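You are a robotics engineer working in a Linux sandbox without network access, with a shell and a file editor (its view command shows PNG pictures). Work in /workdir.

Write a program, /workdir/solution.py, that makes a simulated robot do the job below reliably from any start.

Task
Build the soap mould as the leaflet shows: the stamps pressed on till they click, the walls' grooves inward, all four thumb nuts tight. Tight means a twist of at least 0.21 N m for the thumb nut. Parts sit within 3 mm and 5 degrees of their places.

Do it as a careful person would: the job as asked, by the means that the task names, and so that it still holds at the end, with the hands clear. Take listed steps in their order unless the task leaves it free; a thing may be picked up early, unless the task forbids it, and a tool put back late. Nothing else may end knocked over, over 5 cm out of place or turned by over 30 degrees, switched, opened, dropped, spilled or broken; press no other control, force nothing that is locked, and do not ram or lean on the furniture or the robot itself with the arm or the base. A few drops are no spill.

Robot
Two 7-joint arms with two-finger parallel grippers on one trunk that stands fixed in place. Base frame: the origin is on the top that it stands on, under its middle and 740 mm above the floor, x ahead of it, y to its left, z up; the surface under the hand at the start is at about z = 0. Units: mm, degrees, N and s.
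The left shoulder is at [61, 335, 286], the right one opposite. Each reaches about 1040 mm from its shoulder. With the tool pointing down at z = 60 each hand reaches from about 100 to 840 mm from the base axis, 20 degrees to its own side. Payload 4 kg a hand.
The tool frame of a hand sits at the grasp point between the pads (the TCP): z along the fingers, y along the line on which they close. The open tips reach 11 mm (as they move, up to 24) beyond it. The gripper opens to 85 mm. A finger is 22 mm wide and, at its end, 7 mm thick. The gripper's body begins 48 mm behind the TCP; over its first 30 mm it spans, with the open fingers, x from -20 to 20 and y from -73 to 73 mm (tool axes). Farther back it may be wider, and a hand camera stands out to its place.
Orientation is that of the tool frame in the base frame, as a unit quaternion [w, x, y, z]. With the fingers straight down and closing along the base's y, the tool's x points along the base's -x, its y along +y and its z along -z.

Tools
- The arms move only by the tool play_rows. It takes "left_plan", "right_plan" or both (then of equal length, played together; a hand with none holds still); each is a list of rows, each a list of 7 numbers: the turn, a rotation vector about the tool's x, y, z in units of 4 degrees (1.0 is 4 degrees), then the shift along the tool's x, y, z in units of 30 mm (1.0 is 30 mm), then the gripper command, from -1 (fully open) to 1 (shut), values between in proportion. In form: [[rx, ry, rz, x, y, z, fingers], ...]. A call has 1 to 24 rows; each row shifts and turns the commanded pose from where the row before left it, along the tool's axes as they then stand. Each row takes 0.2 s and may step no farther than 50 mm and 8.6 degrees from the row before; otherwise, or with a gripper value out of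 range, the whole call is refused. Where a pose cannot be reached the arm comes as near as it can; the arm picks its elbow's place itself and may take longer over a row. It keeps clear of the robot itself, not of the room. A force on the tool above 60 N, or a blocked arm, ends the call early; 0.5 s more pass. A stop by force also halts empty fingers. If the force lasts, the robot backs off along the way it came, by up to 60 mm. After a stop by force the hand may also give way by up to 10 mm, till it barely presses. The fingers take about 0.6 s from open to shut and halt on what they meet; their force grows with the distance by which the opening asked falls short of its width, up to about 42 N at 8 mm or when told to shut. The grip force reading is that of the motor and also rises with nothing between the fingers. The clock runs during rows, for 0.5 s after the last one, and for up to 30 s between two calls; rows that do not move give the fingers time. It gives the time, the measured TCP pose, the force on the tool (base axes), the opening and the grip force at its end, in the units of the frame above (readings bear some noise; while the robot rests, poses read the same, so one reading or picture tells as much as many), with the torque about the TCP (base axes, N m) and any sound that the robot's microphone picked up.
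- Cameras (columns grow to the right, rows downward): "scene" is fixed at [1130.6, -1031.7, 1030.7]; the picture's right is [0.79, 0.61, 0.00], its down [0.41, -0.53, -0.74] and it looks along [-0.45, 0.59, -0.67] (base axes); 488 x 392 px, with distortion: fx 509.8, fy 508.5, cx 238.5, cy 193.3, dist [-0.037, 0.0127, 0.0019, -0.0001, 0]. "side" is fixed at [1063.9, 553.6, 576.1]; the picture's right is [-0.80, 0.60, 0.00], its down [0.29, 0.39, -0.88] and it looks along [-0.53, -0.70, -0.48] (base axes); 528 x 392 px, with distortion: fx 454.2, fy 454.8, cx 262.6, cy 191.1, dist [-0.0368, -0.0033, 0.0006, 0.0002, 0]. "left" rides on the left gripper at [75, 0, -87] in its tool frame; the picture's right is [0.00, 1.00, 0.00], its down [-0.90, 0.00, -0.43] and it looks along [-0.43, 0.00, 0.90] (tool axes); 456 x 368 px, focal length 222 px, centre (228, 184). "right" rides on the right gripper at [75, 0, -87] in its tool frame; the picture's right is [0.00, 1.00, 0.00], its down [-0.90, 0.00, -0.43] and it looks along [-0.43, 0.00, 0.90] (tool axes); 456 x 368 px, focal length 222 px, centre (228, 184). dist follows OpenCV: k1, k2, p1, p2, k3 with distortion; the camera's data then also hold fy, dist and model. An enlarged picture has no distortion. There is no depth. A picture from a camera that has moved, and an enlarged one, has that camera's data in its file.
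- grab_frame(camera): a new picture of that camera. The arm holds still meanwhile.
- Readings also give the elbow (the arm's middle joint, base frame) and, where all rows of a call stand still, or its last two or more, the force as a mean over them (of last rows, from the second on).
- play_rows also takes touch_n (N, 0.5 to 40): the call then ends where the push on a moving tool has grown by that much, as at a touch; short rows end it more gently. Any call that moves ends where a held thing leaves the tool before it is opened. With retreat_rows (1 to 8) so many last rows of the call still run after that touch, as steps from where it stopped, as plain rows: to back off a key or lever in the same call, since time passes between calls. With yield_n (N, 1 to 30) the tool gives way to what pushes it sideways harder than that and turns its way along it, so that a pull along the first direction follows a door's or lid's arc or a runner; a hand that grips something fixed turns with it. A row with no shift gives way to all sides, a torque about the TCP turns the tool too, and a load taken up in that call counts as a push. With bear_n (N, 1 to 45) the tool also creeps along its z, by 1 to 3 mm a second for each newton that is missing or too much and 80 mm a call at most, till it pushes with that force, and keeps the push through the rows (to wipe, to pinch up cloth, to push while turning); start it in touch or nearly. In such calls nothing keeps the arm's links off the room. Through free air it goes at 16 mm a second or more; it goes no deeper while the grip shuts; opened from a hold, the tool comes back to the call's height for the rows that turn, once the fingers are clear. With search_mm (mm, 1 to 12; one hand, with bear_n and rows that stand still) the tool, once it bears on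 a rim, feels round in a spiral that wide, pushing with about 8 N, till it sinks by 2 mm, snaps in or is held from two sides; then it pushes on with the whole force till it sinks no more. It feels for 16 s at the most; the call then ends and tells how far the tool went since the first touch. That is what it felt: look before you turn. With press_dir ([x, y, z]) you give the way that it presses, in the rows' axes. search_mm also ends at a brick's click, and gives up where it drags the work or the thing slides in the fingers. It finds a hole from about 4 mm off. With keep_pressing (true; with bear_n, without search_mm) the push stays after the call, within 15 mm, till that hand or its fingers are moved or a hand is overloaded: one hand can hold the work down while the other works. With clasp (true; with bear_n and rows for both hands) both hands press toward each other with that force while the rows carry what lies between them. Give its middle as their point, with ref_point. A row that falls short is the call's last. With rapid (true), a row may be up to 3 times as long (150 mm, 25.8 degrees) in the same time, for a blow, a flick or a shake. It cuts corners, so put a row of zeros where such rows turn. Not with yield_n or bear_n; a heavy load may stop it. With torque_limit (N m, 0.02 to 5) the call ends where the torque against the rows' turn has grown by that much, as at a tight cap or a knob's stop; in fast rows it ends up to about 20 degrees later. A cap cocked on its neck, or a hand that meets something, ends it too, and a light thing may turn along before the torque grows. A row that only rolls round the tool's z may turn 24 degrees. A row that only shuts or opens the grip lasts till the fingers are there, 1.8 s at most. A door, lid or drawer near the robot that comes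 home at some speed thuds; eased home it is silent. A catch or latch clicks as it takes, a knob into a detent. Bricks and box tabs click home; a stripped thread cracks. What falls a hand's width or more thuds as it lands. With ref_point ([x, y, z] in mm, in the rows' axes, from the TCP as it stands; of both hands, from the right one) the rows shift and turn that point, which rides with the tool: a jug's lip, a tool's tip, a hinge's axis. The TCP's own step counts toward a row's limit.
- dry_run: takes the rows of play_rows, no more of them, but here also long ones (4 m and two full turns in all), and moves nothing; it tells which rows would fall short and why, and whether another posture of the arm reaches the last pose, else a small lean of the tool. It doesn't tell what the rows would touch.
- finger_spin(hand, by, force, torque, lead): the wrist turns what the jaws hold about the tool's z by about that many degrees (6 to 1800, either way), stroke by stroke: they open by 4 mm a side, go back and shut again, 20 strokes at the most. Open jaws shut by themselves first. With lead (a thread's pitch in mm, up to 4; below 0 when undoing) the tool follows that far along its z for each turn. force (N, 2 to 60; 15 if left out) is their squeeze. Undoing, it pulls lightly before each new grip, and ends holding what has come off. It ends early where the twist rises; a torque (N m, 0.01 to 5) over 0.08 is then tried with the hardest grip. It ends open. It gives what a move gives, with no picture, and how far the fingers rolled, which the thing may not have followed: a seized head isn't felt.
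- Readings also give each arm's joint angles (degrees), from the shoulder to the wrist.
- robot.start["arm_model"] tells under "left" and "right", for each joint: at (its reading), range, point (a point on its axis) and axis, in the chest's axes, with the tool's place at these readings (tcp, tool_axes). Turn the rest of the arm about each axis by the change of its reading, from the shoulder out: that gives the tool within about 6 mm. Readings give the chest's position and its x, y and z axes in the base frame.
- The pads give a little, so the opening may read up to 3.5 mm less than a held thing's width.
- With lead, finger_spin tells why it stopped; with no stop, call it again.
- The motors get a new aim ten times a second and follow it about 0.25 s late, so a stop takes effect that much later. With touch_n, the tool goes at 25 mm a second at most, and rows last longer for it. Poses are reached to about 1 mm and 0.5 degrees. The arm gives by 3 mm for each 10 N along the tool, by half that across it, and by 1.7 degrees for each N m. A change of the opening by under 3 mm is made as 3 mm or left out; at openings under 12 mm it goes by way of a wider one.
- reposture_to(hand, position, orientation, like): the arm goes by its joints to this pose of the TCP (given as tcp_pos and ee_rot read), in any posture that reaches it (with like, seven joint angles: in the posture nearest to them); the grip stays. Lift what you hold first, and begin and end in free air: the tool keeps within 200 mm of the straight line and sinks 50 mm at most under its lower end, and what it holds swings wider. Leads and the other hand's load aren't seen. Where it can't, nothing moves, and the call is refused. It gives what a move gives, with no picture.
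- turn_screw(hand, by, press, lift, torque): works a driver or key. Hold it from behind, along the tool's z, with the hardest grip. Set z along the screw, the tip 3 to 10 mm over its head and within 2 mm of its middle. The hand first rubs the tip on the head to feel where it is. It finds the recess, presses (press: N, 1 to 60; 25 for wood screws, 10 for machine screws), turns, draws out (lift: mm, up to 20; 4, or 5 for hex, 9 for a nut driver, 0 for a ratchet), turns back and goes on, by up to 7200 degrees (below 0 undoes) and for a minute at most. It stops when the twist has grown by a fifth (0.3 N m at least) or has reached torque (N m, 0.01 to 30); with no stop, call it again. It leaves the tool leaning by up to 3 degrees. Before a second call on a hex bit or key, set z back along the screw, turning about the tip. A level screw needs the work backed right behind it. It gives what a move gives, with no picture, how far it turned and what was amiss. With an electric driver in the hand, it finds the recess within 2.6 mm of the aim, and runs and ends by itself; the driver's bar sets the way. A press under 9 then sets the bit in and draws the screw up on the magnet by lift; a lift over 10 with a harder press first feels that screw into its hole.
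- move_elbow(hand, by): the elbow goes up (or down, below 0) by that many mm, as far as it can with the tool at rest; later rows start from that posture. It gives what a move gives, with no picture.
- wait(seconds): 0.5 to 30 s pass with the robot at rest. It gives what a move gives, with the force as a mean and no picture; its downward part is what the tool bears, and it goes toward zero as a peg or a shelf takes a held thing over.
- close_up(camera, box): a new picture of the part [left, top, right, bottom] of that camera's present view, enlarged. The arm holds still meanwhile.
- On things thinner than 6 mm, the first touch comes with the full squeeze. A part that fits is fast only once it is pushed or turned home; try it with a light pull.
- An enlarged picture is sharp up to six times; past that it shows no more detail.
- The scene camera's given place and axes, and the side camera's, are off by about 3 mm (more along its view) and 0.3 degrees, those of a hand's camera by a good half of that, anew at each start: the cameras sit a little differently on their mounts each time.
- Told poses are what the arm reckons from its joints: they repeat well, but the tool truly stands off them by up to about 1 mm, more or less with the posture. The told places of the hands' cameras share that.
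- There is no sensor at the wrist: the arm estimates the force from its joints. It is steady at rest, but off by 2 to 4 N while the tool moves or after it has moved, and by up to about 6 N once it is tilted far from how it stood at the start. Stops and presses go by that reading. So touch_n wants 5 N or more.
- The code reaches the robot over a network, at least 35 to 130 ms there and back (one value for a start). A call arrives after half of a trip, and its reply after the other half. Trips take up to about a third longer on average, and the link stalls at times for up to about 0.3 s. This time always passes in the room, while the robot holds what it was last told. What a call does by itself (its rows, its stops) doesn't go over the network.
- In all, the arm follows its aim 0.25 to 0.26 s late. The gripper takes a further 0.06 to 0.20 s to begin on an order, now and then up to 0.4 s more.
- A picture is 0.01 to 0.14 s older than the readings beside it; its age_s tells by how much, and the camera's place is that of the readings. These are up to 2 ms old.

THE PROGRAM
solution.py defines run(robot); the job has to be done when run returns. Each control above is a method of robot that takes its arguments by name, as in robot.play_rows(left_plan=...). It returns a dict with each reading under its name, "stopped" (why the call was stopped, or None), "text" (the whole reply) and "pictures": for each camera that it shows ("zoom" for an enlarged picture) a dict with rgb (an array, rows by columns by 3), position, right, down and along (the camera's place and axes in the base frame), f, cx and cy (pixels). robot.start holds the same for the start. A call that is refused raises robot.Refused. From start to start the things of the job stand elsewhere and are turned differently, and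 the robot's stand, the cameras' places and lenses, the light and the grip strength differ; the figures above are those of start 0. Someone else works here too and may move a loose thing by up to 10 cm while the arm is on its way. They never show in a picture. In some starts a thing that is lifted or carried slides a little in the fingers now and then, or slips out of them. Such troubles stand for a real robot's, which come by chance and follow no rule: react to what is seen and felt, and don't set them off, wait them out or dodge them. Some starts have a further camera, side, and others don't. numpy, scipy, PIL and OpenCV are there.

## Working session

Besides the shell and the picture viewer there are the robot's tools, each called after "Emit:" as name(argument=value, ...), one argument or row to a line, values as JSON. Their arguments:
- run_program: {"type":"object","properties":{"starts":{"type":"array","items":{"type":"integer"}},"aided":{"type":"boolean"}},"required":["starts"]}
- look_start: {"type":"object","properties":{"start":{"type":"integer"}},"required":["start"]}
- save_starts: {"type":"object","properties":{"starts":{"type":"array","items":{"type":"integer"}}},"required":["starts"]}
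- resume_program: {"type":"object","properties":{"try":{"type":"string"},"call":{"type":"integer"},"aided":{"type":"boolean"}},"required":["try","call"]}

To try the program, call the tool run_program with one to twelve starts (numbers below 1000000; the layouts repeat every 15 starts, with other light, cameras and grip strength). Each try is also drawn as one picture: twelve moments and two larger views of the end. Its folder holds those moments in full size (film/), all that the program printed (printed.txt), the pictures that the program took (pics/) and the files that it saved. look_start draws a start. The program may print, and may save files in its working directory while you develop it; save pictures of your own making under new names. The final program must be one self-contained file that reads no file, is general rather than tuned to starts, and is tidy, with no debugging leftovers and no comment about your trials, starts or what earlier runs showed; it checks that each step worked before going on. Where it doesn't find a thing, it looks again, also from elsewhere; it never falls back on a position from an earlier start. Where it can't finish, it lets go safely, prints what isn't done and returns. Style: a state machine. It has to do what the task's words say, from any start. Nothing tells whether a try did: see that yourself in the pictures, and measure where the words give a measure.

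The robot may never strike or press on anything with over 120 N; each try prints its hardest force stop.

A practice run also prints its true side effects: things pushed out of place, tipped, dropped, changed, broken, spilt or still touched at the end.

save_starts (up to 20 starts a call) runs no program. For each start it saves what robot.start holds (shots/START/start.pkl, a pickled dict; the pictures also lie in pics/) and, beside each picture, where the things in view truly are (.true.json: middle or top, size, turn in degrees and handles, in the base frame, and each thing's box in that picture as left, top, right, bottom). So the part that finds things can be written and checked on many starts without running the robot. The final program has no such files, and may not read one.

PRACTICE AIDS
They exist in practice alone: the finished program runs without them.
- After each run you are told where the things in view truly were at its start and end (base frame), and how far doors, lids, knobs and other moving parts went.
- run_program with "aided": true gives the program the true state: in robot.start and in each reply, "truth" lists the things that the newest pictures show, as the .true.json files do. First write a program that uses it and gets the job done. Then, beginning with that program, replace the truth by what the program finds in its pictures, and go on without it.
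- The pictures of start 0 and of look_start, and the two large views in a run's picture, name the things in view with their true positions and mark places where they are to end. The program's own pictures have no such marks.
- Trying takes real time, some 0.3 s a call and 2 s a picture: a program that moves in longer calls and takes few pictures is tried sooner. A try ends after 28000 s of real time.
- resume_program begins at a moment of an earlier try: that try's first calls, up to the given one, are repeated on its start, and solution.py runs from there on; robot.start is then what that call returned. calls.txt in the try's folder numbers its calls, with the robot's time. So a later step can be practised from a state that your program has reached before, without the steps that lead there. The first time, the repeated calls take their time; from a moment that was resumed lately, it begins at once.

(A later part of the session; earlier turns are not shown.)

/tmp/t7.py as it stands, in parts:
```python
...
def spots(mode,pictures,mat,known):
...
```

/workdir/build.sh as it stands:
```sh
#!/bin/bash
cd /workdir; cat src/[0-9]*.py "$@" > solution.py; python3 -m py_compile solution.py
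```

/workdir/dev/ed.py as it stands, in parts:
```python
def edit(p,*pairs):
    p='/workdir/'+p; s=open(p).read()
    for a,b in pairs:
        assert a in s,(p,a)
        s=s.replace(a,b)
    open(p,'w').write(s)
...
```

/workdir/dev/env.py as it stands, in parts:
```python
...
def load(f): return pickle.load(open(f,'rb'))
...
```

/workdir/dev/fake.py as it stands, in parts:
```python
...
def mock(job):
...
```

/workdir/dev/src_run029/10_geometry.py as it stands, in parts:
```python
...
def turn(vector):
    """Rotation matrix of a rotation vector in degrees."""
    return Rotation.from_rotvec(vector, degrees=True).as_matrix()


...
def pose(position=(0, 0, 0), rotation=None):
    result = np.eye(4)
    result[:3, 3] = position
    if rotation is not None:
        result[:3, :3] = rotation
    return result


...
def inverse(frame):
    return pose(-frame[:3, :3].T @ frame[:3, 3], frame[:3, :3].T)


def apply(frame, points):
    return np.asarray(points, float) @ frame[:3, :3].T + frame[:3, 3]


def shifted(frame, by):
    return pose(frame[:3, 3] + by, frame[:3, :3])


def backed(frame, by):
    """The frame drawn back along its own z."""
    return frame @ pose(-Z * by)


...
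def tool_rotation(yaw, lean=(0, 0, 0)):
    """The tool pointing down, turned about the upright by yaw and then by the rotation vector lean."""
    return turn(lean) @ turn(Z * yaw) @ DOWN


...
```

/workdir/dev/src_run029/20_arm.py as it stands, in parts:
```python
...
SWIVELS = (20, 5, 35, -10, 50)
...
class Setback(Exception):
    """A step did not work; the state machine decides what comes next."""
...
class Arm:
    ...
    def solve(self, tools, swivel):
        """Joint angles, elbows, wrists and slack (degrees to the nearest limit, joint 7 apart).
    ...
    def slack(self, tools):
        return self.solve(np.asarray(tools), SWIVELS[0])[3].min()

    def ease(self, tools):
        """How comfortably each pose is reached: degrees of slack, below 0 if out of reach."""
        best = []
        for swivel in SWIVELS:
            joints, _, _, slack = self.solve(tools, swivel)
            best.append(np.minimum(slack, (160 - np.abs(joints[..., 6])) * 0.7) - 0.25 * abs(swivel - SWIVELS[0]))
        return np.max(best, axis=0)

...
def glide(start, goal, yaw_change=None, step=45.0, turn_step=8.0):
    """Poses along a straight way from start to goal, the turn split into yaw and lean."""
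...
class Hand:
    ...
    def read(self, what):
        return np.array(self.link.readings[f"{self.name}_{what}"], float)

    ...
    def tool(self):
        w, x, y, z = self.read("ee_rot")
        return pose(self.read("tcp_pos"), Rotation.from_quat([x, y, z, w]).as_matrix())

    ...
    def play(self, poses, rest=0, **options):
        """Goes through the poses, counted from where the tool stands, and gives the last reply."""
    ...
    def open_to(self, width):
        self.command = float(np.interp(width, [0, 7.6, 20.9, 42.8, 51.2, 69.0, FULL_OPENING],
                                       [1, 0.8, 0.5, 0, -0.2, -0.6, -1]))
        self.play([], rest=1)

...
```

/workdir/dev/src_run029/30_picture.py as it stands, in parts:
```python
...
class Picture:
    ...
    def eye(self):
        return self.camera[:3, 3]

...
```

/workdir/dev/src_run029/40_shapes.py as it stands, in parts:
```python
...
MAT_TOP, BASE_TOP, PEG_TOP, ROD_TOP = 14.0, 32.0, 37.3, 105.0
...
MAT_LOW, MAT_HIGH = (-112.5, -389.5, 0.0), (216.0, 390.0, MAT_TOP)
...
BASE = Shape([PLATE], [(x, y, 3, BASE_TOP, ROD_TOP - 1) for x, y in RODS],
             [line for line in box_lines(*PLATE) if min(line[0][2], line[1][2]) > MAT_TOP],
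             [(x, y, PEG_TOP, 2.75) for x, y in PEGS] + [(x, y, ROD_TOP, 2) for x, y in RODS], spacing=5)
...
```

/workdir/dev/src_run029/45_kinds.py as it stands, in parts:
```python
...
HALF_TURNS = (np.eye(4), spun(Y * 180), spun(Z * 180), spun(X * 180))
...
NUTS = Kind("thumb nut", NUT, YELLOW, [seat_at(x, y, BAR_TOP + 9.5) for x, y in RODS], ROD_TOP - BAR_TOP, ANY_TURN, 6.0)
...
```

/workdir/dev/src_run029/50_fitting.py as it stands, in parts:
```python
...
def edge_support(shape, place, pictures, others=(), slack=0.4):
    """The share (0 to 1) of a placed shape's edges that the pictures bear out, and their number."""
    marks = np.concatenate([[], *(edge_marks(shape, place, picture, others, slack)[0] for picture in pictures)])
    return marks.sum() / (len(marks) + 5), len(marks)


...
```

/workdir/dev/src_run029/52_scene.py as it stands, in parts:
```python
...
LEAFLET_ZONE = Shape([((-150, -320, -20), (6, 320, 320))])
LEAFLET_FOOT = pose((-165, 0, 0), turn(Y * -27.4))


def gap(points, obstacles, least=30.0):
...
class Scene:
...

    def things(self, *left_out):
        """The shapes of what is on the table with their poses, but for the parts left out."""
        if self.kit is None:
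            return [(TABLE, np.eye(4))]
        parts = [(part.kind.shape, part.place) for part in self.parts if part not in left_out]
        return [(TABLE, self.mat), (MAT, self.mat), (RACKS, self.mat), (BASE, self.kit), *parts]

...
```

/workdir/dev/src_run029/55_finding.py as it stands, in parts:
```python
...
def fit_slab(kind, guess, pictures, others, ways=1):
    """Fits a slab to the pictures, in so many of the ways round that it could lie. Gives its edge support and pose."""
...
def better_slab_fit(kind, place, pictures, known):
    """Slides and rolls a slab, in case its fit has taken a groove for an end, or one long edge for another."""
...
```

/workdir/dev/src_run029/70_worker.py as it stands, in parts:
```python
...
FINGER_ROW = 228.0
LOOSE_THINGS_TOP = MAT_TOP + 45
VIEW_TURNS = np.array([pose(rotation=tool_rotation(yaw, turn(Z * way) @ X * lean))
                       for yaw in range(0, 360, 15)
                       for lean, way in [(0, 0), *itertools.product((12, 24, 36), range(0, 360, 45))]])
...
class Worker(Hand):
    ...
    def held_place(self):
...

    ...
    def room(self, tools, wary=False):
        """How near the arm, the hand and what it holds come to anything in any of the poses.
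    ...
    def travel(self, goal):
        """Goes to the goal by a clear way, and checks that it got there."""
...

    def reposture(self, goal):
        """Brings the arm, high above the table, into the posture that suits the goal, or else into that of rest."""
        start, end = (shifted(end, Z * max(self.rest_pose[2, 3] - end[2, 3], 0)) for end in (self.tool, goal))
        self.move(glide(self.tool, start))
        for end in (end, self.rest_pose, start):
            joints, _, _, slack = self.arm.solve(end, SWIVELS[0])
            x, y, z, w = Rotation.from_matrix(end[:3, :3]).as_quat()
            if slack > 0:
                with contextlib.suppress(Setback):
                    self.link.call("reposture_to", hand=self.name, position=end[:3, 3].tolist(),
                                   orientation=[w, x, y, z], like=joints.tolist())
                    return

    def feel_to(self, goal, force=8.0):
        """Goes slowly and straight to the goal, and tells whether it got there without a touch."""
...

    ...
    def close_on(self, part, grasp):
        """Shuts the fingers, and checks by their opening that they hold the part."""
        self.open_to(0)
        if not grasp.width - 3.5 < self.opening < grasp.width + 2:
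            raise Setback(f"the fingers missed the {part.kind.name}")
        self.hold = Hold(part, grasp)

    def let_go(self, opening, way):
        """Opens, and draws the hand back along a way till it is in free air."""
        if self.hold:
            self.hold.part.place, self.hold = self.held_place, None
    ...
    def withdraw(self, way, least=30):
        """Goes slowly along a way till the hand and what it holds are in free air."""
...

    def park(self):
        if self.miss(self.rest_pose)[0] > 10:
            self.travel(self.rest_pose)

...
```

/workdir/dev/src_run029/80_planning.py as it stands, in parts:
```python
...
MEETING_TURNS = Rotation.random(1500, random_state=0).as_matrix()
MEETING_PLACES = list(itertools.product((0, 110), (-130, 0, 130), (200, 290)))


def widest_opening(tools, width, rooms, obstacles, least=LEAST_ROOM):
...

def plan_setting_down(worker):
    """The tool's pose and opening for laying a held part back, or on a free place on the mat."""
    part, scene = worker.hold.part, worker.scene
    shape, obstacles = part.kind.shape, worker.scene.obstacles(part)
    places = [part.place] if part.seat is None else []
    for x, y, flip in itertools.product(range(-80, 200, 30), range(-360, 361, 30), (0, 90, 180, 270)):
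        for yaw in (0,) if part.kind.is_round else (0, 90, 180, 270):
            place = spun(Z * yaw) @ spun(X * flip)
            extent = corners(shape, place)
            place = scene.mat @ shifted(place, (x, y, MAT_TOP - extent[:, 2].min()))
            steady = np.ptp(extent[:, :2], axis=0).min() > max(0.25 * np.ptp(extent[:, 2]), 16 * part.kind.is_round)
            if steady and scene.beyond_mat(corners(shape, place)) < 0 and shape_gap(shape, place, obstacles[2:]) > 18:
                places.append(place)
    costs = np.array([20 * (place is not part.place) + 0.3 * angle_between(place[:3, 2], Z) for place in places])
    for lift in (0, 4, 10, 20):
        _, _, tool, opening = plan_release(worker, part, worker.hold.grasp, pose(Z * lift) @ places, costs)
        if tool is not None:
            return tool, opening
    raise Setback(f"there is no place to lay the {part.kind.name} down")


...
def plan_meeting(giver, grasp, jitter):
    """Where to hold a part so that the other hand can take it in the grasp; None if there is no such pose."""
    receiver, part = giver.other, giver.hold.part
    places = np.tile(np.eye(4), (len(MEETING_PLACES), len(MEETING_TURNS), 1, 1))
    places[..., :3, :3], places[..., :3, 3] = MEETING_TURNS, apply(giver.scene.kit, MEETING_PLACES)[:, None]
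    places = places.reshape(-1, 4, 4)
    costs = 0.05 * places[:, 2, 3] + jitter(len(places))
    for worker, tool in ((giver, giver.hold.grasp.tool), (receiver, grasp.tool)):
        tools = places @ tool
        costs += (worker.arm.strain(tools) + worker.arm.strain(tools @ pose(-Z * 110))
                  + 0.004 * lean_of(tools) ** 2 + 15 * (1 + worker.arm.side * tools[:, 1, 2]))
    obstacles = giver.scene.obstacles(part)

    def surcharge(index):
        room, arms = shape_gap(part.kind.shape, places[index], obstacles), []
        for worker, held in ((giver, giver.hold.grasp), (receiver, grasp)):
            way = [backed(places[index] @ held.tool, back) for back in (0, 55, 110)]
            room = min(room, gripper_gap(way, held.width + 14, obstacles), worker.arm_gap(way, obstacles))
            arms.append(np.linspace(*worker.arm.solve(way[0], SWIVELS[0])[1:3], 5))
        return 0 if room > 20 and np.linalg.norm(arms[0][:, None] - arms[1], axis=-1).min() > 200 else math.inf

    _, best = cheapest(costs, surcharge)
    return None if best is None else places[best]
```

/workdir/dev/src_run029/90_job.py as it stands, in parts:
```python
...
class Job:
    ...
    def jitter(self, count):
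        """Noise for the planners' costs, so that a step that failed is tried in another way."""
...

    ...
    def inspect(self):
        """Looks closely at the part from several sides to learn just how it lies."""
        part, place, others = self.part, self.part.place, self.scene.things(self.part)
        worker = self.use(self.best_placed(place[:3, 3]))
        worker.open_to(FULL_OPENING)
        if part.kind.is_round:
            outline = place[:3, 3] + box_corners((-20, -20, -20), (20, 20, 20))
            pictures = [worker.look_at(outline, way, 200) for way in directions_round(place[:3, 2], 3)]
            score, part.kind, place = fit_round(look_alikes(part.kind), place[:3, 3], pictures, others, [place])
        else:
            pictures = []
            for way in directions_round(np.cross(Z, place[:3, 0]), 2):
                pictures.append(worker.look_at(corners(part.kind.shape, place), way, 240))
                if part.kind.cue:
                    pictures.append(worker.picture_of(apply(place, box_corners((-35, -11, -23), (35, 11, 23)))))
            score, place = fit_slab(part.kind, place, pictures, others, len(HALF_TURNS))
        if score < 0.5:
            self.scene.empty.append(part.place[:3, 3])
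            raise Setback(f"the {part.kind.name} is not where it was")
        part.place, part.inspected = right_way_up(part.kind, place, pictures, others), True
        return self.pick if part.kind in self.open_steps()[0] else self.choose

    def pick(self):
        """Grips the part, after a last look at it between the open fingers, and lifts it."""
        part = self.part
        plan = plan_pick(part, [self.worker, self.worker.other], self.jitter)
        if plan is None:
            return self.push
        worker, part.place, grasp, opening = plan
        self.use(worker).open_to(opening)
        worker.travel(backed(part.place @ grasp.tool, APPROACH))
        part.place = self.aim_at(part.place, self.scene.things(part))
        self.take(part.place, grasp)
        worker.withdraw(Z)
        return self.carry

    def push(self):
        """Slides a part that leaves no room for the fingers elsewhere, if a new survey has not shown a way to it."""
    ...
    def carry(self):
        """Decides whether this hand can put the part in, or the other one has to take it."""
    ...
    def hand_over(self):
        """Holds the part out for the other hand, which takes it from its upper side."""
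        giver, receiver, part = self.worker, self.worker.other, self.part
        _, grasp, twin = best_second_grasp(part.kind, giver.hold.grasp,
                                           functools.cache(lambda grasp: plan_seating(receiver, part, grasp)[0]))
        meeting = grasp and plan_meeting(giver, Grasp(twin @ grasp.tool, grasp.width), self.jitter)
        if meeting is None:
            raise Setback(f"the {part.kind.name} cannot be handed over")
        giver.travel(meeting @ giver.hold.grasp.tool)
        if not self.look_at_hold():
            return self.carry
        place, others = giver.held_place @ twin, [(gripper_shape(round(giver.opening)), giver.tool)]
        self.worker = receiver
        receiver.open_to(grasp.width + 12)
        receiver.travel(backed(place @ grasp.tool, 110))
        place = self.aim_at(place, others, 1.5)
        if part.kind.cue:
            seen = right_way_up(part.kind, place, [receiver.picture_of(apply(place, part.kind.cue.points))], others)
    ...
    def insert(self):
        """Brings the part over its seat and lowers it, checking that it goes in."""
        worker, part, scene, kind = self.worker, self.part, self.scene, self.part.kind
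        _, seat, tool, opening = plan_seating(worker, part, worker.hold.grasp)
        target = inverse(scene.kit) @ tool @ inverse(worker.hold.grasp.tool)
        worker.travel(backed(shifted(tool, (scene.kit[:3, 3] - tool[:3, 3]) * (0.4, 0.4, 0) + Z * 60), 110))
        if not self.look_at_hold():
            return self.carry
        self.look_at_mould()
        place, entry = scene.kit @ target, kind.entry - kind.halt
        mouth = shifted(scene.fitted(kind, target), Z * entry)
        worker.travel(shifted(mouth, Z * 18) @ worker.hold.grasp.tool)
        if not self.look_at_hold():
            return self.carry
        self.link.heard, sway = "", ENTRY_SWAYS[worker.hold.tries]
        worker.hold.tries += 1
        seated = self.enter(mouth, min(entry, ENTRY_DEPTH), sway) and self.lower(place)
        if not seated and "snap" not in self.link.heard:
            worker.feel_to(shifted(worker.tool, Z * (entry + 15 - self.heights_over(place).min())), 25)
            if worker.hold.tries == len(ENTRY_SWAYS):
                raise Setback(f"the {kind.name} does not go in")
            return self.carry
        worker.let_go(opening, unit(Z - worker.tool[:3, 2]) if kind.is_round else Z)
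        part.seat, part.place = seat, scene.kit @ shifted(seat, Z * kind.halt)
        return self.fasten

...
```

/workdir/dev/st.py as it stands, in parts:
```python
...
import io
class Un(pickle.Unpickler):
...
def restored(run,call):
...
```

```bash
cd /workdir && sed -n 1,94p src/20_arm.py | grep -n "def \|\"\"\"" ; cat > /tmp/e.py <<'EOF'
import sys; sys.path.insert(0,'/workdir')
from dev.ed import *
edit('src/52_scene.py',
('''LEAFLET_FOOT = pose((-165, 0, 0), turn(Y * -27.4))
''','''LEAFLET_FOOT = pose((-165, 0, 0), turn(Y * -27.4))
DETOUR_CORNERS = list(itertools.product((-135, 135), (-155, 155), (165,)))
'''),
('''    def things(self, *left_out):
''','''    def way_round_mould(self, start, goal):
        """The points to pass between two others so as not to cross the mould."""
        def cost(passed):
            stops = np.array([apply(inverse(self.kit), start), *passed, apply(inverse(self.kit), goal)])[:, :2]
            over = (np.abs(np.linspace(stops[:-1], stops[1:], 20)) < BASE.high[:2] - 10).all(-1).mean(0)
            return np.linalg.norm(np.diff(stops, axis=0), axis=1) @ (1 + 4 * over) + 50 * len(passed)

        ways = (passed for count in range(3) for passed in itertools.permutations(DETOUR_CORNERS, count))
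        return [apply(self.kit, corner) for corner in min(ways, key=cost)]

    def things(self, *left_out):
'''))
edit('src/70_worker.py',
('''    def reposture(self, goal):
''','''    def carry_to(self, goal):
        """Travels with the held part. A nut goes round the mould: no fingers could get it out between the dividers."""
        for point in self.scene.way_round_mould(self.tool[:3, 3], goal[:3, 3]) if self.hold.part.kind is NUTS else ():
            stop = max((pose(point, end[:3, :3]) for end in (goal, self.tool)), key=lambda tool: self.arm.slack([tool]))
            if self.arm.slack([stop]) > 8 and self.room([stop], wary=True) > 14:
                self.travel(stop)
        self.travel(goal)

    def reposture(self, goal):
'''),
('''        """Shuts the fingers, and checks by their opening that they hold the part."""
        self.open_to(0)
        if not grasp.width - 3.5 < self.opening < grasp.width + 2:
            raise Setback(f"the fingers missed the {part.kind.name}")
''','''        """Shuts the fingers, and checks by their opening that they hold the part.

        Their tips reach out as they shut, so on a wide part they first go only a little past its width.
        """
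        for opening in (grasp.width - 9, 0) if grasp.width > 25 else (0,):
            self.open_to(opening)
            if not grasp.width - 3.5 < self.opening < grasp.width + 2:
                raise Setback(f"the fingers missed the {part.kind.name}")
'''),
('''    def park(self):
''','''    def draw_inward(self):
        """Moves the held part, while it is still low, away from the table's edge just beyond the mat."""
        length = apply(inverse(self.scene.mat), self.held_place[:3, 3])[0] - (MAT_HIGH[0] - EDGE_MARGIN)
        for rise in (5, 25, 45) if length > 20 else ():
            goal = shifted(self.tool, Z * rise - self.scene.mat[:3, 0] * length)
            if self.room(glide(self.tool, goal, step=10)) > 8 and self.arm.slack([goal]) > 5:
                self.feel_to(goal, 12)
                return

    def park(self):
'''),
('''LOOSE_THINGS_TOP = MAT_TOP + 45
''','''LOOSE_THINGS_TOP = MAT_TOP + 45
EDGE_MARGIN = 70.0
'''))
edit('src/80_planning.py',
('''MEETING_PLACES = list(itertools.product((0, 110), (-130, 0, 130), (200, 290)))
''','''MEETING_PLACES = list(itertools.product((0, 110), (-130, 0, 130), (200, 290)))
NUT_MEETING_PLACES = list(itertools.product((0, 110), (-190, 190), (200, 290)))
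'''),
('''    places = np.tile(np.eye(4), (len(MEETING_PLACES), len(MEETING_TURNS), 1, 1))
    places[..., :3, :3], places[..., :3, 3] = MEETING_TURNS, apply(giver.scene.kit, MEETING_PLACES)[:, None]
    places = places.reshape(-1, 4, 4)
    costs = 0.05 * places[:, 2, 3] + jitter(len(places))
''','''    spots = apply(giver.scene.kit, NUT_MEETING_PLACES if part.kind is NUTS else MEETING_PLACES)
    places = np.tile(np.eye(4), (len(spots), len(MEETING_TURNS), 1, 1))
    places[..., :3, :3], places[..., :3, 3] = MEETING_TURNS, spots[:, None]
    places = places.reshape(-1, 4, 4)
    costs = 0.05 * places[:, 2, 3] + jitter(len(places))
    costs += 0.01 * np.linalg.norm(places[:, :3, 3] - giver.tool[:3, 3], axis=1)
'''))
edit('src/90_job.py',
('''            score, place = fit_slab(part.kind, place, pictures, others, len(HALF_TURNS))
        if score < 0.5:
''','''            score, place = fit_slab(part.kind, place, pictures, others, len(HALF_TURNS))
            if score < 0.76:
                _, _, place = better_slab_fit(part.kind, place, pictures, others)
                score, _ = edge_support(part.kind.shape, place, pictures, others)
        if score < (0.5 if part.kind.is_round else 0.59):
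'''),
('''        worker.withdraw(Z)
        return self.carry
''','''        worker.withdraw(Z)
        worker.draw_inward()
        return self.carry
'''),
('''        giver.travel(meeting @ giver.hold.grasp.tool)
''','''        giver.carry_to(meeting @ giver.hold.grasp.tool)
'''),
('''        worker.travel(backed(shifted(tool, (scene.kit[:3, 3] - tool[:3, 3]) * (0.4, 0.4, 0) + Z * 60), 110))
''','''        inward = (scene.kit[:3, 3] - tool[:3, 3]) * (1, 1, 0) * (-0.25 if kind is NUTS else 0.4)
        worker.carry_to(backed(shifted(tool, inward + Z * 60), 110))
'''))
EOF
python3 /tmp/e.py; ./build.sh; awk 'length>120' src/*.py; sed -n 60,95p src/20_arm.py; grep -h "fingers missed" -B3 runs/02[4-9]_start*/log.txt | cut -c1-170 | tail -40
```

```text
10:    """A step did not work; the state machine decides what comes next."""
14:    """A hand cannot get to a pose, and has not moved."""
17:def signed_angle(a, b, axis):
22:    """Kinematics of one arm, taken as a ball shoulder, a hinge elbow and a ball wrist."""
24:    def __init__(self, name, start):
29:    def _elbow_axes(self, wrist):
34:    def swivel_of(self, tool, elbow):
35:        """How far the elbow is turned outward about the line from the shoulder to the wrist."""
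39:    def solve(self, tools, swivel):
40:        """Joint angles, elbows, wrists and slack (degrees to the nearest limit, joint 7 apart).
43:        """
70:    def slack(self, tools):
73:    def ease(self, tools):
74:        """How comfortably each pose is reached: degrees of slack, below 0 if out of reach."""
81:    def strain(self, tools):
82:        """A cost for each pose that grows near the arm's limits and is endless beyond them."""
86:    def sweep(self, start, goal, yaw_change, step=45.0):
87:        """Like glide, but with the wrist on an arc round the shoulder."""
            signed_angle(upper, fore, hinge4),
            self.side * signed_angle(hinge4, hinge6, fore),
            signed_angle(fore, along, hinge6),
            self.side * signed_angle(hinge6, -tools[..., :3, 1], along)], -1)
        steepest = np.degrees(np.arcsin(reach[..., 2]) + np.arccos(cosine[..., 0]))
        slack = np.min([(UPPER_ARM + FOREARM - 6 - span) * 0.6, (88 - steepest) * 2.5,
                        135 - np.abs(joints[..., 0]), 144 - joints[..., 3], 150 - np.abs(joints[..., 4]),
                        117 - joints[..., 5], joints[..., 5] - 10], 0)
        return joints, elbow, wrist, slack

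    def slack(self, tools):
        return self.solve(np.asarray(tools), SWIVELS[0])[3].min()

    def ease(self, tools):
        """How comfortably each pose is reached: degrees of slack, below 0 if out of reach."""
        best = []
        for swivel in SWIVELS:
            joints, _, _, slack = self.solve(tools, swivel)
            best.append(np.minimum(slack, (160 - np.abs(joints[..., 6])) * 0.7) - 0.25 * abs(swivel - SWIVELS[0]))
        return np.max(best, axis=0)

    def strain(self, tools):
        """A cost for each pose that grows near the arm's limits and is endless beyond them."""
        ease = self.ease(np.asarray(tools))
        return np.where(ease > 2, 1.5 * np.maximum(20 - ease, 0), math.inf)

    def sweep(self, start, goal, yaw_change, step=45.0):
        """Like glide, but with the wrist on an arc round the shoulder."""
        for share in 0.85 ** np.arange(20):
            way = np.array([start, *glide(start, goal, yaw_change, step * share, 8 * share)])
            wrists = (way[:, :2, 3] - WRIST_TO_TCP * way[:, :2, 2] - self.shoulder[:2]) @ (1, 1j)
            moves = np.exp(np.linspace(*np.log(wrists[[0, -1]]), len(way))) - wrists
            way[:, :2, 3] += np.column_stack([moves.real, moves.imag])
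            if np.linalg.norm(np.diff(way[:, :3, 3], axis=0), axis=1).max() <= step:
                break
        return list(way[1:])
[722 t1558 r3962 c156] pick thumb nut left
    pick ('left', 'grasp [ 0.   0.  19.1] from 0 w28 c3', 'open', np.float64(44.0), 'lean', 0)
    aim_at d[227] support 0.90/113 [166.9 277.2  24.4] tilt 0 yaw -126.0
  SETBACK the fingers missed the thumb nut
--
    pick ('right', 'grasp [-64.  -24.5   0. ] from 90 w45 c46', 'open', np.float64(61.0), 'lean', 8)
    aim_at d[163] support 0.61/99 [ 234.6 -166.3    9.7] tilt 82 yaw 89.7
      591 play_rows stops so far: 1, the hardest at 60 N|stopped in row 1 (right hand): the force on the tool passed its limit at 60 N (the readings are from after the st
  SETBACK the fingers missed the short wall
--
[67 t138 r465 c67] pick lavender stamp right
    pick ('right', 'grasp [ 0.   0.  18.9] from 0 w30 c3', 'open', np.float64(46.0), 'lean', 1)
    aim_at d[7] support 0.93/137 [ 127.3 -224.8   20.6] tilt 0 yaw 141.4
  SETBACK the fingers missed the lavender stamp
```

```bash
cd /workdir && cat > /tmp/e.py <<'EOF'
import sys; sys.path.insert(0,'/workdir')
from dev.ed import *
edit('src/70_worker.py',
('''            stop = max((pose(point, end[:3, :3]) for end in (goal, self.tool)), key=lambda tool: self.arm.slack([tool]))
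            if self.arm.slack([stop]) > 8 and self.room([stop], wary=True) > 14:
                self.travel(stop)
''','''            for rotation in (goal[:3, :3], self.tool[:3, :3], tool_rotation(180)):
                stop = pose(point, rotation)
                if self.arm.ease(stop) > 10 and self.room([stop], wary=True) > 14:
                    self.travel(stop)
                    break
'''),
('self.arm.slack([goal]) > 5:','self.arm.ease(goal) > 4:'))
EOF
python3 /tmp/e.py; cat > dev/carry.py <<'EOF'
exec(open('/workdir/dev/st.py').read())
class Stop(Exception): pass
R=[]
for f in sorted(glob.glob(sys.argv[1])):
    run=f.split('/')[-2]; S=load(f); seen=set()
    for key in S:
        if key[1] not in('insert','hand_over'): continue
        d=Un(io.BytesIO(S[key])).load()
        if not d['part'].kind.is_round and apply(inverse(d['mat']),d['part'].place[:3,3])[0]<160: continue
        job=restored(run,key[0]); w=job.worker
        if not w.hold or w.hold.plans>1: continue
        mock(job); path=[w.tool]; play=w.play
        def rec(poses,**k): path.extend(poses); return play(poses,**k)
        w.play=rec; K=inverse(job.scene.kit); x0=(K@w.held_place)[:3,3]
        if x0[2]<150: w.draw_inward()
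        x1=(K@w.held_place)[:3,3]
        if job.part.kind is not NUTS:
            if x0[0]>166: print(run,job.part.kind.name,x0.round(),x1.round())
            continue
        def stop(*a): raise Stop
        job.look_at_hold=stop; t=time.time(); err=''
        try: getattr(job,key[1])()
        except Stop: pass
        except Setback as e: err=str(e)
        P=np.array([(K@T@inverse(w.hold.grasp.tool))[:3,3] for T in path]); L=np.linalg.norm(np.diff(P,axis=0),axis=1); over=(np.abs(P[1:,:2])<(85,95)).all(1)
        j7=np.abs(w.arm.solve(np.array(path),SWIVELS[0])[0][:,6]).max()
        print(run,key[1],w.name,x0.round(),x1.round(),'->',P[-1].round(),'len',L.sum().round(),'over',(L@over).round(),'slack',w.arm.slack(path).round(),'j7',j7.round(),round(time.time()-t,1),err); R.append((L.sum(),L@over))
print(np.mean(R,0))
EOF
timeout 570 python3 -u dev/carry.py '/workdir/runs/029_start*/states.pkl' | sed 's/029_start//; s/\. / /g; s/  */ /g'
```

```text
108 lavender stamp [ 208 -339 50.] [ 146 -339 55.]
108 honey stamp [173 -52 52.] [146 -52 57.]
108 honey stamp [195 43 51.] [143 43 56.]
108 insert left [166 258 54.] [143 258 59.] -> [-111 -134 274.] len 699.0 over 0.0 slack 26.0 j7 44.0 0.1 
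108 insert left [196 194 54.] [143 194 59.] -> [111 136 274.] len 283.0 over 0.0 slack 30.0 j7 8.0 0.0 
108 insert left [227 134 42.] [143 134 47.] -> [ 82 -85 259.] len 418.0 over 31.0 slack 32.0 j7 42.0 0.0 
108 insert left [227 370 43.] [143 370 48.] -> [-97 189 260.] len 480.0 over 0.0 slack 16.0 j7 93.0 0.0 
109 lavender stamp [ 183 -265 51.] [ 146 -265 96.]
109 mint stamp [ 176 -202 51.] [ 146 -202 56.]
109 mint stamp [ 225 -180 45.] [ 146 -180 50.]
109 honey stamp [183 14 52.] [145 14 57.]
109 insert left [110 202 54.] [110 202 54.] -> [110 136 275.] len 234.0 over 0.0 slack 33.0 j7 142.0 0.0 
109 insert left [135 307 54.] [135 307 54.] -> [-111 -138 274.] len 692.0 over 0.0 slack 6.0 j7 77.0 0.1 
109 insert left [183 336 55.] [144 336 60.] -> [-111 134 274.] len 460.0 over 0.0 slack 27.0 j7 67.0 0.1 
109 insert left [208 248 55.] [144 248 60.] -> [ 97 -110 271.] len 515.0 over 0.0 slack 17.0 j7 60.0 0.0 
110 honey stamp [224 84 44.] [146 84 69.]
110 lavender stamp [ 225 -135 46.] [ 145 -135 51.]
110 mint stamp [ 174 -172 50.] [ 146 -172 55.]
110 mint stamp [ 239 -278 36.] [ 145 -278 81.]
110 honey stamp [228 226 43.] [145 226 48.]
110 insert left [177 157 54.] [145 157 59.] -> [ 111 -135 275.] len 425.0 over 0.0 slack -16.0 j7 42.0 0.0 
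110 insert left [125 208 54.] [125 208 54.] -> [112 135 275.] len 237.0 over 0.0 slack 29.0 j7 37.0 0.0 
110 insert left [198 344 53.] [145 344 58.] -> [-111 -135 274.] len 771.0 over 0.0 slack 24.0 j7 18.0 0.1 
110 hand_over left [166 426 34.] [144 426 39.] -> [110 190 200.] len 342.0 over 0.0 slack 30.0 j7 104.0 0.5 
110 insert right [ 109 -132 198.] [ 109 -132 198.] -> [-111 135 274.] len 568.0 over 0.0 slack 23.0 j7 34.0 0.0 
111 lavender stamp [ 198 -382 51.] [ 146 -382 76.]
111 lavender stamp [ 233 -258 36.] [ 146 -258 81.]
111 mint stamp [ 198 -188 51.] [ 145 -188 56.]
111 honey stamp [225 -84 46.] [145 -84 51.]
111 honey stamp [228 238 45.] [145 238 50.]
111 insert left [118 225 54.] [118 225 54.] -> [111 135 275.] len 244.0 over 0.0 slack 33.0 j7 118.0 0.0 
111 insert left [139 326 54.] [139 326 54.] -> [-111 -136 274.] len 703.0 over 0.0 slack 10.0 j7 111.0 0.1 
111 insert left [159 86 54.] [159 86 54.] -> [-111 135 275.] len 418.0 over 0.0 slack 26.0 j7 43.0 0.1 
111 insert left [159 85 55.] [159 85 55.] -> [-111 135 275.] len 420.0 over 0.0 slack 25.0 j7 42.0 0.1 
111 hand_over left [193 406 45.] [145 407 50.] -> [110 190 200.] len 345.0 over 0.0 slack 35.0 j7 128.0 0.7 
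111 insert right [110 130 199.] [110 130 199.] -> [ 111 -135 274.] len 276.0 over 0.0 slack 19.0 j7 141.0 0.0 
112 lavender stamp [ 225 -323 46.] [ 146 -323 91.]
112 lavender stamp [225 41 46.] [145 41 51.]
112 mint stamp [ 179 -117 50.] [ 146 -117 95.]
112 mint stamp [ 234 -136 36.] [ 145 -136 41.]
112 honey stamp [184 -60 50.] [145 -60 55.]
112 insert left [197 162 54.] [145 162 79.] -> [111 135 275.] len 260.0 over 0.0 slack 27.0 j7 133.0 0.0 
112 insert left [175 359 54.] [144 359 59.] -> [-111 -135 274.] len 755.0 over 0.0 slack 26.0 j7 128.0 0.1 
112 insert left [200 307 53.] [144 307 58.] -> [-111 135 275.] len 461.0 over 0.0 slack 20.0 j7 116.0 0.1 
112 insert left [229 245 42.] [145 245 47.] -> [ 91 -59 244.] len 482.0 over 0.0 slack 30.0 j7 76.0 0.0 
113 lavender stamp [ 181 -330 49.] [ 146 -330 74.]
113 lavender stamp [ 230 -300 43.] [ 147 -300 88.]
113 mint stamp [ 195 -171 51.] [ 146 -171 76.]
113 mint stamp [ 213 -100 51.] [ 146 -100 56.]
113 insert right [139 -14 54.] [139 -14 54.] -> [-111 135 274.] len 511.0 over 0.0 slack 19.0 j7 21.0 0.1 
113 insert right [161 174 54.] [161 174 54.] -> [112 135 274.] len 232.0 over 0.0 slack 27.0 j7 11.0 0.0 
113 insert right [205 367 55.] [144 367 80.] -> [ 83 -142 271.] len 786.0 over 0.0 slack 22.0 j7 55.0 0.1 
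113 insert left [211 169 53.] [144 169 58.] -> [-111 -135 275.] len 726.0 over 0.0 slack 15.0 j7 76.0 0.1 
114 lavender stamp [ 224 -338 44.] [ 145 -338 89.]
114 mint stamp [183 -89 50.] [146 -89 55.]
114 honey stamp [254 16 36.] [145 16 41.]
114 honey stamp [225 210 44.] [146 211 49.]
114 insert right [130 234 54.] [130 234 54.] -> [-111 135 274.] len 366.0 over 0.0 slack 11.0 j7 70.0 0.0 
114 insert right [194 66 54.] [147 67 79.] -> [112 135 274.] len 266.0 over 0.0 slack 29.0 j7 69.0 0.0 
114 insert right [137 90 55.] [137 90 55.] -> [-111 -135 275.] len 585.0 over 0.0 slack 33.0 j7 26.0 0.1 
114 insert left [118 50 104.] [118 50 104.] -> [ 91 -58 242.] len 177.0 over 0.0 slack 20.0 j7 101.0 0.0 
114 insert left [234 161 42.] [148 162 47.] -> [-83 -86 259.] len 710.0 over 19.0 slack 21.0 j7 133.0 0.1 
115 lavender stamp [174 -80 51.] [146 -80 56.]
115 lavender stamp [ 227 -136 43.] [ 146 -135 48.]
115 mint stamp [ 224 -267 45.] [ 144 -266 90.]
115 mint stamp [ 225 -201 45.] [ 145 -201 70.]
115 honey stamp [195 13 50.] [145 13 55.]
115 insert left [174 68 54.] [145 68 59.] -> [ 111 -135 275.] len 347.0 over 0.0 slack -19.0 j7 38.0 0.0 
115 insert left [228 205 44.] [145 205 49.] -> [ 91 211 244.] len 289.0 over 0.0 slack 14.0 j7 99.0 0.0 
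115 insert left [199 336 54.] [146 336 59.] -> [-111 -135 274.] len 766.0 over 0.0 slack 25.0 j7 21.0 0.1 
115 insert left [125 325 55.] [125 325 55.] -> [-111 135 275.] len 403.0 over 0.0 slack 18.0 j7 12.0 0.1 
116 lavender stamp [ 219 -400 43.] [ 146 -400 48.]
116 mint stamp [ 189 -332 50.] [ 146 -332 55.]
116 mint stamp [201 -76 51.] [146 -76 56.]
116 honey stamp [231 -2 37.] [145 -2 42.]
116 honey stamp [239 51 37.] [145 51 42.]
116 insert left [126 214 54.] [126 214 54.] -> [111 135 275.] len 240.0 over 0.0 slack 35.0 j7 101.0 0.0 
116 hand_over left [248 149 35.] [145 149 80.] -> [110 190 200.] len 248.0 over 0.0 slack 31.0 j7 59.0 0.4 
116 insert right [ 108 -130 199.] [ 108 -130 199.] -> [-111 136 274.] len 568.0 over 0.0 slack 25.0 j7 36.0 0.0 
116 insert left [207 335 54.] [144 334 59.] -> [-111 -135 274.] len 774.0 over 0.0 slack 23.0 j7 136.0 0.1 
116 hand_over left [230 207 44.] [144 207 48.] -> [110 190 200.] len 245.0 over 0.0 slack 39.0 j7 131.0 0.7 
116 insert right [110 130 201.] [110 130 201.] -> [ 112 -135 275.] len 275.0 over 0.0 slack 16.0 j7 133.0 0.0 
117 lavender stamp [ 196 -352 50.] [ 146 -352 95.]
117 mint stamp [169 65 50.] [145 65 55.]
117 honey stamp [227 182 43.] [146 182 48.]
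117 honey stamp [226 -65 44.] [145 -65 49.]
117 short wall [ 232 -205 53.] [ 145 -204 58.]
117 short wall [ 248 -163 36.] [ 145 -163 41.]
117 insert left [152 9 54.] [152 9 54.] -> [-111 135 274.] len 489.0 over 0.0 slack 22.0 j7 27.0 0.1 
117 insert left [228 132 42.] [146 132 47.] -> [ 71 204 242.] len 318.0 over 0.0 slack 21.0 j7 135.0 0.1 
117 hand_over left [240 358 43.] [146 358 48.] -> [110 190 200.] len 349.0 over 0.0 slack 36.0 j7 122.0 0.7 
117 insert right [ 111 -132 202.] [ 111 -132 202.] -> [-111 -134 275.] len 234.0 over 0.0 slack 10.0 j7 15.0 0.0 
117 insert right [227 -4 43.] [145 -4 48.] -> [ 91 -58 243.] len 297.0 over 0.0 slack 8.0 j7 135.0 0.0 
118 lavender stamp [ 235 -266 37.] [ 144 -266 82.]
118 mint stamp [ 171 -103 66.] [ 144 -103 91.]
118 honey stamp [ 231 -374 36.] [ 143 -374 41.]
118 honey stamp [251 196 35.] [144 197 40.]
118 insert left [125 209 52.] [125 209 52.] -> [111 135 274.] len 239.0 over 0.0 slack 30.0 j7 30.0 0.0 
118 insert left [141 150 84.] [141 150 84.] -> [ 111 -135 275.] len 359.0 over 0.0 slack -1.0 j7 12.0 0.0 
118 insert left [228 47 41.] [146 47 46.] -> [-72 -67 243.] len 773.0 over 38.0 slack 33.0 j7 115.0 0.1 
118 insert left [209 386 54.] [143 385 59.] -> [-111 135 274.] len 515.0 over 0.0 slack 10.0 j7 88.0 0.1 
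119 honey stamp [194 34 50.] [145 34 55.]
119 lavender stamp [ 176 -184 50.] [ 146 -184 55.]
119 mint stamp [ 232 -211 37.] [ 146 -212 42.]
119 mint stamp [ 224 -333 46.] [ 145 -333 71.]
119 honey stamp [216 -83 51.] [145 -83 56.]
119 insert left [156 -38 54.] [156 -38 54.] -> [111 135 275.] len 300.0 over 0.0 slack 22.0 j7 31.0 0.0 
119 insert left [156 305 54.] [156 305 54.] -> [-111 -135 275.] len 707.0 over 0.0 slack 23.0 j7 13.0 0.1 
119 insert left [154 187 54.] [154 187 54.] -> [-111 135 274.] len 374.0 over 0.0 slack 15.0 j7 133.0 0.1 
119 insert left [159 387 53.] [159 387 53.] -> [ 111 -135 275.] len 608.0 over 0.0 slack -24.0 j7 95.0 0.1 
[446.54 1.59]
```

```bash
cd /workdir && cat > /tmp/e.py <<'EOF'
import sys; sys.path.insert(0,'/workdir')
from dev.ed import *
edit('src/90_job.py',
('''        inward = (scene.kit[:3, 3] - tool[:3, 3]) * (1, 1, 0) * (-0.25 if kind is NUTS else 0.4)
        worker.carry_to(backed(shifted(tool, inward + Z * 60), 110))
''','''        worker.carry_to(plan_lookout(worker, tool))
'''))
edit('src/80_planning.py',
('''def plan_setting_down(worker):
''','''def plan_lookout(worker, tool):
    """Where a hand stops to look at the mould on its way to this pose: over it, but with a nut rather beside it."""
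    inward = (worker.scene.kit[:3, 3] - tool[:3, 3]) * (1, 1, 0)
    shares = (-0.25, 0, 0.2, 0.4) if worker.hold.part.kind is NUTS else (0.4,)
    stops = [backed(shifted(tool, share * inward + Z * 60), 110) for share in shares]
    return next((stop for stop in stops if worker.arm.slack([stop]) > 8), stops[-1])


def plan_setting_down(worker):
'''))
EOF
python3 /tmp/e.py; ./build.sh; awk 'length>120' src/*.py; timeout 570 python3 -u dev/carry.py '/workdir/runs/02[4679]_start*/states.pkl' > /tmp/carry.txt; sed 's/\. / /g; s/  */ /g' /tmp/carry.txt | awk '{s=0; for(i=1;i<=NF;i++){if($i=="slack"&&$(i+1)<7)s=1; if($i=="j7"&&($(i+1)>150||NF>i+2))s=1; if($i=="over"&&$(i+1)>60)s=1}; if(s||/hand_over/)print}'; tail -1 /tmp/carry.txt; wc -l /tmp/carry.txt
```

```text
024_start60 hand_over left [227 331 44.] [145 331 49.] -> [110 190 200.] len 314.0 over 0.0 slack 6.0 j7 121.0 0.7 
024_start60 hand_over right [234 230 44.] [146 231 49.] -> [110 190 200.] len 254.0 over 0.0 slack 20.0 j7 102.0 0.7 
024_start65 insert left [126 208 54.] [126 208 54.] -> [ 71 -86 274.] len 399.0 over 127.0 slack 18.0 j7 14.0 0.1 
024_start65 hand_over left [168 425 35.] [145 425 40.] -> [110 190 200.] len 341.0 over 0.0 slack 30.0 j7 136.0 0.4 
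024_start65 insert right [113 -1 201.] [113 -1 201.] -> [-111 136 274.] len 273.0 over 155.0 slack 27.0 j7 17.0 0.0 
024_start66 hand_over left [201 402 44.] [147 402 49.] -> [110 190 200.] len 349.0 over 0.0 slack 35.0 j7 125.0 0.7 
024_start70 insert left [226 204 42.] [144 204 47.] -> [-72 -67 244.] len 679.0 over 82.0 slack 36.0 j7 133.0 0.1 
024_start71 hand_over left [231 207 44.] [145 207 49.] -> [110 190 200.] len 245.0 over 0.0 slack 39.0 j7 131.0 0.7 
024_start71 hand_over left [249 150 34.] [146 150 79.] -> [110 190 200.] len 248.0 over 0.0 slack 27.0 j7 126.0 0.4 
024_start72 hand_over left [241 356 44.] [145 356 49.] -> [110 190 200.] len 348.0 over 0.0 slack 35.0 j7 121.0 0.7 
024_start72 insert right [228 -7 42.] [144 -7 47.] -> [ 34 7 242.] len 318.0 over 94.0 slack 2.0 j7 135.0 0.1 
026_start77 insert left [200 120 54.] [144 120 79.] -> [-111 -135 274.] len 488.0 over 221.0 slack 30.0 j7 82.0 0.0 
026_start77 insert left [144 284 54.] [144 284 54.] -> [ 53 -65 275.] len 455.0 over 175.0 slack 21.0 j7 22.0 0.1 
026_start87 hand_over left [241 356 44.] [146 356 49.] -> [110 190 200.] len 348.0 over 0.0 slack 36.0 j7 124.0 0.7 
026_start89 insert left [159 387 54.] [159 387 54.] -> [ 70 -85 274.] len 567.0 over 101.0 slack 13.0 j7 85.0 0.1 
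026_start90 hand_over left [233 230 44.] [145 230 49.] -> [ 0 -190 200.] len 701.0 over 0.0 slack 7.0 j7 59.0 0.8 
026_start90 hand_over right [227 332 41.] [145 332 46.] -> [ -0 -190 200.] len 768.0 over 0.0 slack 16.0 j7 141.0 0.8 
026_start92 insert left [204 54 53.] [145 54 58.] -> [-111 -136 274.] len 474.0 over 203.0 slack 23.0 j7 126.0 0.1 
026_start92 hand_over left [ 92 167 94.] [ 92 167 94.] -> [ -0 190 200.] len 143.0 over 0.0 slack 14.0 j7 126.0 0.7 
026_start95 insert left [177 157 55.] [145 157 60.] -> [ 71 -86 274.] len 390.0 over 64.0 slack 18.0 j7 127.0 0.1 
026_start95 hand_over left [167 426 35.] [144 426 40.] -> [110 190 200.] len 343.0 over 0.0 slack 31.0 j7 104.0 0.4 
026_start95 hand_over left [152 204 49.] [152 204 49.] -> [110 190 200.] len 161.0 over 0.0 slack 34.0 j7 136.0 0.4 
026_start96 hand_over left [193 406 44.] [148 406 49.] -> [110 190 200.] len 343.0 over 0.0 slack 35.0 j7 66.0 0.7 
027_start100 insert left [167 275 55.] [144 275 60.] -> [ 71 -86 274.] len 483.0 over 91.0 slack 15.0 j7 140.0 0.1 
027_start100 hand_over left [227 203 44.] [145 203 69.] -> [110 190 200.] len 273.0 over 0.0 slack 6.0 j7 74.0 0.7 
027_start101 hand_over left [247 151 35.] [144 150 80.] -> [110 190 200.] len 247.0 over 0.0 slack 31.0 j7 121.0 0.4 
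027_start101 hand_over left [233 208 44.] [146 208 49.] -> [110 190 200.] len 247.0 over 0.0 slack 39.0 j7 131.0 0.7 
027_start102 hand_over left [239 358 44.] [143 357 49.] -> [110 190 200.] len 349.0 over 0.0 slack 36.0 j7 122.0 0.7 
027_start104 insert left [159 388 54.] [159 388 54.] -> [ 71 -86 274.] len 568.0 over 92.0 slack 10.0 j7 143.0 0.1 
027_start105 hand_over left [228 332 44.] [145 332 49.] -> [110 190 200.] len 317.0 over 0.0 slack 8.0 j7 120.0 0.7 
027_start105 hand_over right [234 230 44.] [146 230 49.] -> [110 190 200.] len 254.0 over 0.0 slack 20.0 j7 102.0 0.7 
027_start106 hand_over left [228 52 44.] [145 52 89.] -> [110 190 200.] len 288.0 over 0.0 slack 15.0 j7 128.0 0.7 
027_start107 insert left [142 285 53.] [142 285 53.] -> [ 53 -64 274.] len 455.0 over 176.0 slack 20.0 j7 10.0 0.1 
027_start86 hand_over left [242 145 33.] [242 145 33.] -> [110 190 200.] len 236.0 over 0.0 slack 26.0 j7 125.0 0.4 
027_start86 hand_over left [224 201 44.] [139 200 49.] -> [110 190 200.] len 241.0 over 0.0 slack 39.0 j7 131.0 0.7 
029_start110 insert left [177 157 54.] [145 157 59.] -> [ 71 -87 274.] len 390.0 over 75.0 slack 17.0 j7 42.0 0.0 
029_start110 hand_over left [166 426 34.] [144 426 39.] -> [110 190 200.] len 342.0 over 0.0 slack 30.0 j7 104.0 0.4 
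029_start111 hand_over left [193 406 45.] [145 407 50.] -> [110 190 200.] len 345.0 over 0.0 slack 35.0 j7 128.0 0.7 
029_start115 insert left [174 68 54.] [145 68 59.] -> [ 71 -86 274.] len 320.0 over 66.0 slack 14.0 j7 38.0 0.0 
029_start116 hand_over left [248 149 35.] [145 149 80.] -> [110 190 200.] len 248.0 over 0.0 slack 31.0 j7 59.0 0.4 
029_start116 hand_over left [230 207 44.] [144 207 48.] -> [110 190 200.] len 245.0 over 0.0 slack 39.0 j7 131.0 0.7 
029_start117 hand_over left [240 358 43.] [146 358 48.] -> [110 190 200.] len 349.0 over 0.0 slack 36.0 j7 122.0 0.7 
029_start117 insert right [227 -4 43.] [145 -4 48.] -> [ 34 7 243.] len 317.0 over 94.0 slack 2.0 j7 135.0 0.0 
029_start119 insert left [159 387 53.] [159 387 53.] -> [ 71 -86 274.] len 568.0 over 95.0 slack 10.0 j7 95.0 0.1 
[417.8   10.09]
429 /tmp/carry.txt
```

```bash
cd /workdir
awk '/keeps slipping/{f=NR} {a[NR]=$0} END{for(i=f-62;i<f+26;i++) print a[i]}' runs/029_start118/log.txt | cut -c1-150
```

```text
[411 t736 r2002 c139] carry long wall right
      held d118 0.76 0.1  
[412 t736 r2003 c139] hand_over long wall right
    meet grasp [-4.  -0.  27.3] from 0 w21 c0 ('[  0. 130. 200.] tilt 56 yaw 5.9', array([38.51, 55.84]))
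      held d119 0.76 0.1  
    aim_at d[120] support 0.70/407 [  2.3 130.5 201.3] tilt 54 yaw 6.0
[420 t753 r2037 c140] carry long wall right
      held d121 0.77 0.1  
[421 t753 r2038 c141] hand_over long wall right
    meet grasp [ 4.   0.  27.3] from 0 w21 c0 ('[  -0. -130.  200.] tilt 36 yaw 15.3', array([57.02, 35.77]))
      held d122 0.77 0.2  
    aim_at d[123] support 0.84/232 [  -1.7 -130.7  199.3] tilt 36 yaw 15.5
[429 t772 r2074 c142] carry long wall right
      held d124 0.76 0.1  
[430 t772 r2075 c142] hand_over long wall right
    meet grasp [-4.  -0.  27.3] from 0 w21 c0 ('[  0. 130. 200.] tilt 56 yaw 5.9', array([38.51, 55.84]))
      held d125 0.77 0.1  
    aim_at d[126] support 0.72/407 [  2.8 130.1 201.7] tilt 54 yaw 6.0
[438 t790 r2109 c143] carry long wall right
      held d127 0.77 0.1  
[439 t790 r2110 c144] hand_over long wall right
    meet grasp [ 4.   0.  27.3] from 0 w21 c0 ('[  -0. -130.  200.] tilt 36 yaw 15.3', array([57.02, 35.77]))
      held d128 0.78 0.1  
    aim_at d[129] support 0.82/235 [  -3.2 -129.9  198.7] tilt 37 yaw 15.1
[447 t809 r2150 c145] carry long wall right
      held d130 0.78 0.1  
[448 t809 r2151 c145] hand_over long wall right
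    meet grasp [-4.  -0.  27.3] from 0 w21 c0 ('[  0. 130. 200.] tilt 56 yaw 5.9', array([38.51, 55.84]))
      held d131 0.79 0.1  
    aim_at d[132] support 0.71/412 [  2.1 130.  201.9] tilt 54 yaw 6.2
[456 t826 r2186 c146] carry long wall right
      held d133 0.75 0.1  
[457 t826 r2187 c147] hand_over long wall right
    meet grasp [ 4.   0.  27.3] from 0 w21 c0 ('[  -0. -130.  200.] tilt 36 yaw 15.3', array([57.02, 35.77]))
      held d134 0.80 0.2  
    aim_at d[135] support 0.84/234 [  -1.9 -128.9  199.7] tilt 37 yaw 15.6
[465 t846 r2228 c148] carry long wall right
      held d136 0.79 0.1  
[466 t846 r2229 c148] hand_over long wall right
    meet grasp [-4.  -0.  27.3] from 0 w21 c0 ('[  0. 130. 200.] tilt 56 yaw 5.9', array([38.51, 55.84]))
      held d137 0.77 0.1  
    aim_at d[138] support 0.66/275 [  2.9 129.7 201.4] tilt 54 yaw 5.9
[474 t863 r2265 c149] carry long wall right
      held d139 0.78 0.1  
[475 t863 r2267 c150] hand_over long wall right
    meet grasp [ 4.   0.  27.3] from 0 w21 c0 ('[  -0. -130.  200.] tilt 36 yaw 15.3', array([57.02, 35.77]))
      held d140 0.82 0.2  
    aim_at d[141] support 0.81/234 [  -1.4 -129.7  198.4] tilt 36 yaw 15.6
[483 t882 r2307 c151] carry long wall right
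      held d142 0.81 0.1  
[484 t882 r2309 c152] hand_over long wall right
    meet grasp [-4.  -0.  27.3] from 0 w21 c0 ('[  0. 130. 200.] tilt 56 yaw 5.9', array([38.51, 55.84]))
      held d143 0.78 0.1  
    aim_at d[144] support 0.64/413 [  1.5 130.  201. ] tilt 53 yaw 6.1
[492 t899 r2343 c153] carry long wall right
      held d145 0.79 0.1  
[493 t899 r2345 c153] hand_over long wall right
    meet grasp [ 4.   0.  27.3] from 0 w21 c0 ('[  -0. -130.  200.] tilt 36 yaw 15.3', array([57.02, 35.77]))
      held d146 0.79 0.2  
    aim_at d[147] support 0.84/234 [  -1.3 -129.5  200.1] tilt 37 yaw 15.7
[501 t918 r2382 c154] carry long wall right
      held d148 0.80 0.1  
  SETBACK the long wall keeps slipping
[502 t918 r2383 c155] recover long wall right
[512 t939 r2428 c158] survey long wall right
    find_kit_again d[149, 150] support 0.74/0 [-2.3 -0.3 -0.4] tilt 0 yaw 0.1
    search_seats d[151, 152] support 0.19/0 [80.9 -1.3 46.9] tilt 2 yaw 89.6
    found 8 of 8 clamp b [  1. 299.  30.] 179; long di [  1. 169.  35.] 1; cross d [  2. 249.  35.] 1; cross d [  1. 209.  35.] 1; short w [   4. -232
    found 4 of 4 thumb n [124. 211.  23.] 3; thumb n [140. 152.  23.] 2; thumb n [227.  49.  11.] 34; thumb n [210. 386.  24.] 2
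[543 t984 r2537 c190] inspect long wall left
    inspect d[154, 155, 156, 157] long wall 0.81 [  45.4 -445.     9.3] tilt 90 yaw 178.2
[551 t1024 r2584 c191] pick long wall right
    pick ('right', 'grasp [  4. -19.   0.] from 90 w45 c13', 'open', np.float64(61.0), 'lean', 1)
    aim_at d[158] support 0.74/143 [  45.2 -444.8   10.3] tilt 90 yaw 178.2
[557 t1037 r2603 c192] carry long wall right
      held d159 0.64 0.1  
[558 t1037 r2604 c192] hand_over long wall right
    meet grasp [-44.   -0.   27.3] from 0 w21 c0 ('[  0.   0. 200.] tilt 65 yaw -9.2', array([27.69, 64.69]))
      held d160 0.60 0.3  
    aim_at d[161] support 0.89/198 [ -3.9   0.8 198.5] tilt 66 yaw -9.3
    aim_at d[162] support 0.86/188 [ -3.4   0.6 199. ] tilt 67 yaw -9.3
[575 t1071 r2672 c193] carry long wall left
      held d163 0.83 0.2  
[576 t1071 r2674 c194] insert long wall left
      held d164 0.85 0.1  
    look_at_mould d[165] support 0.80/0 [-0.6  1.  -0.2] tilt 0 yaw 0.1
    fitted [0. 0. 0.] [[0.6, 0.1, 0.1]]
      held d166 0.83 0.2  
```

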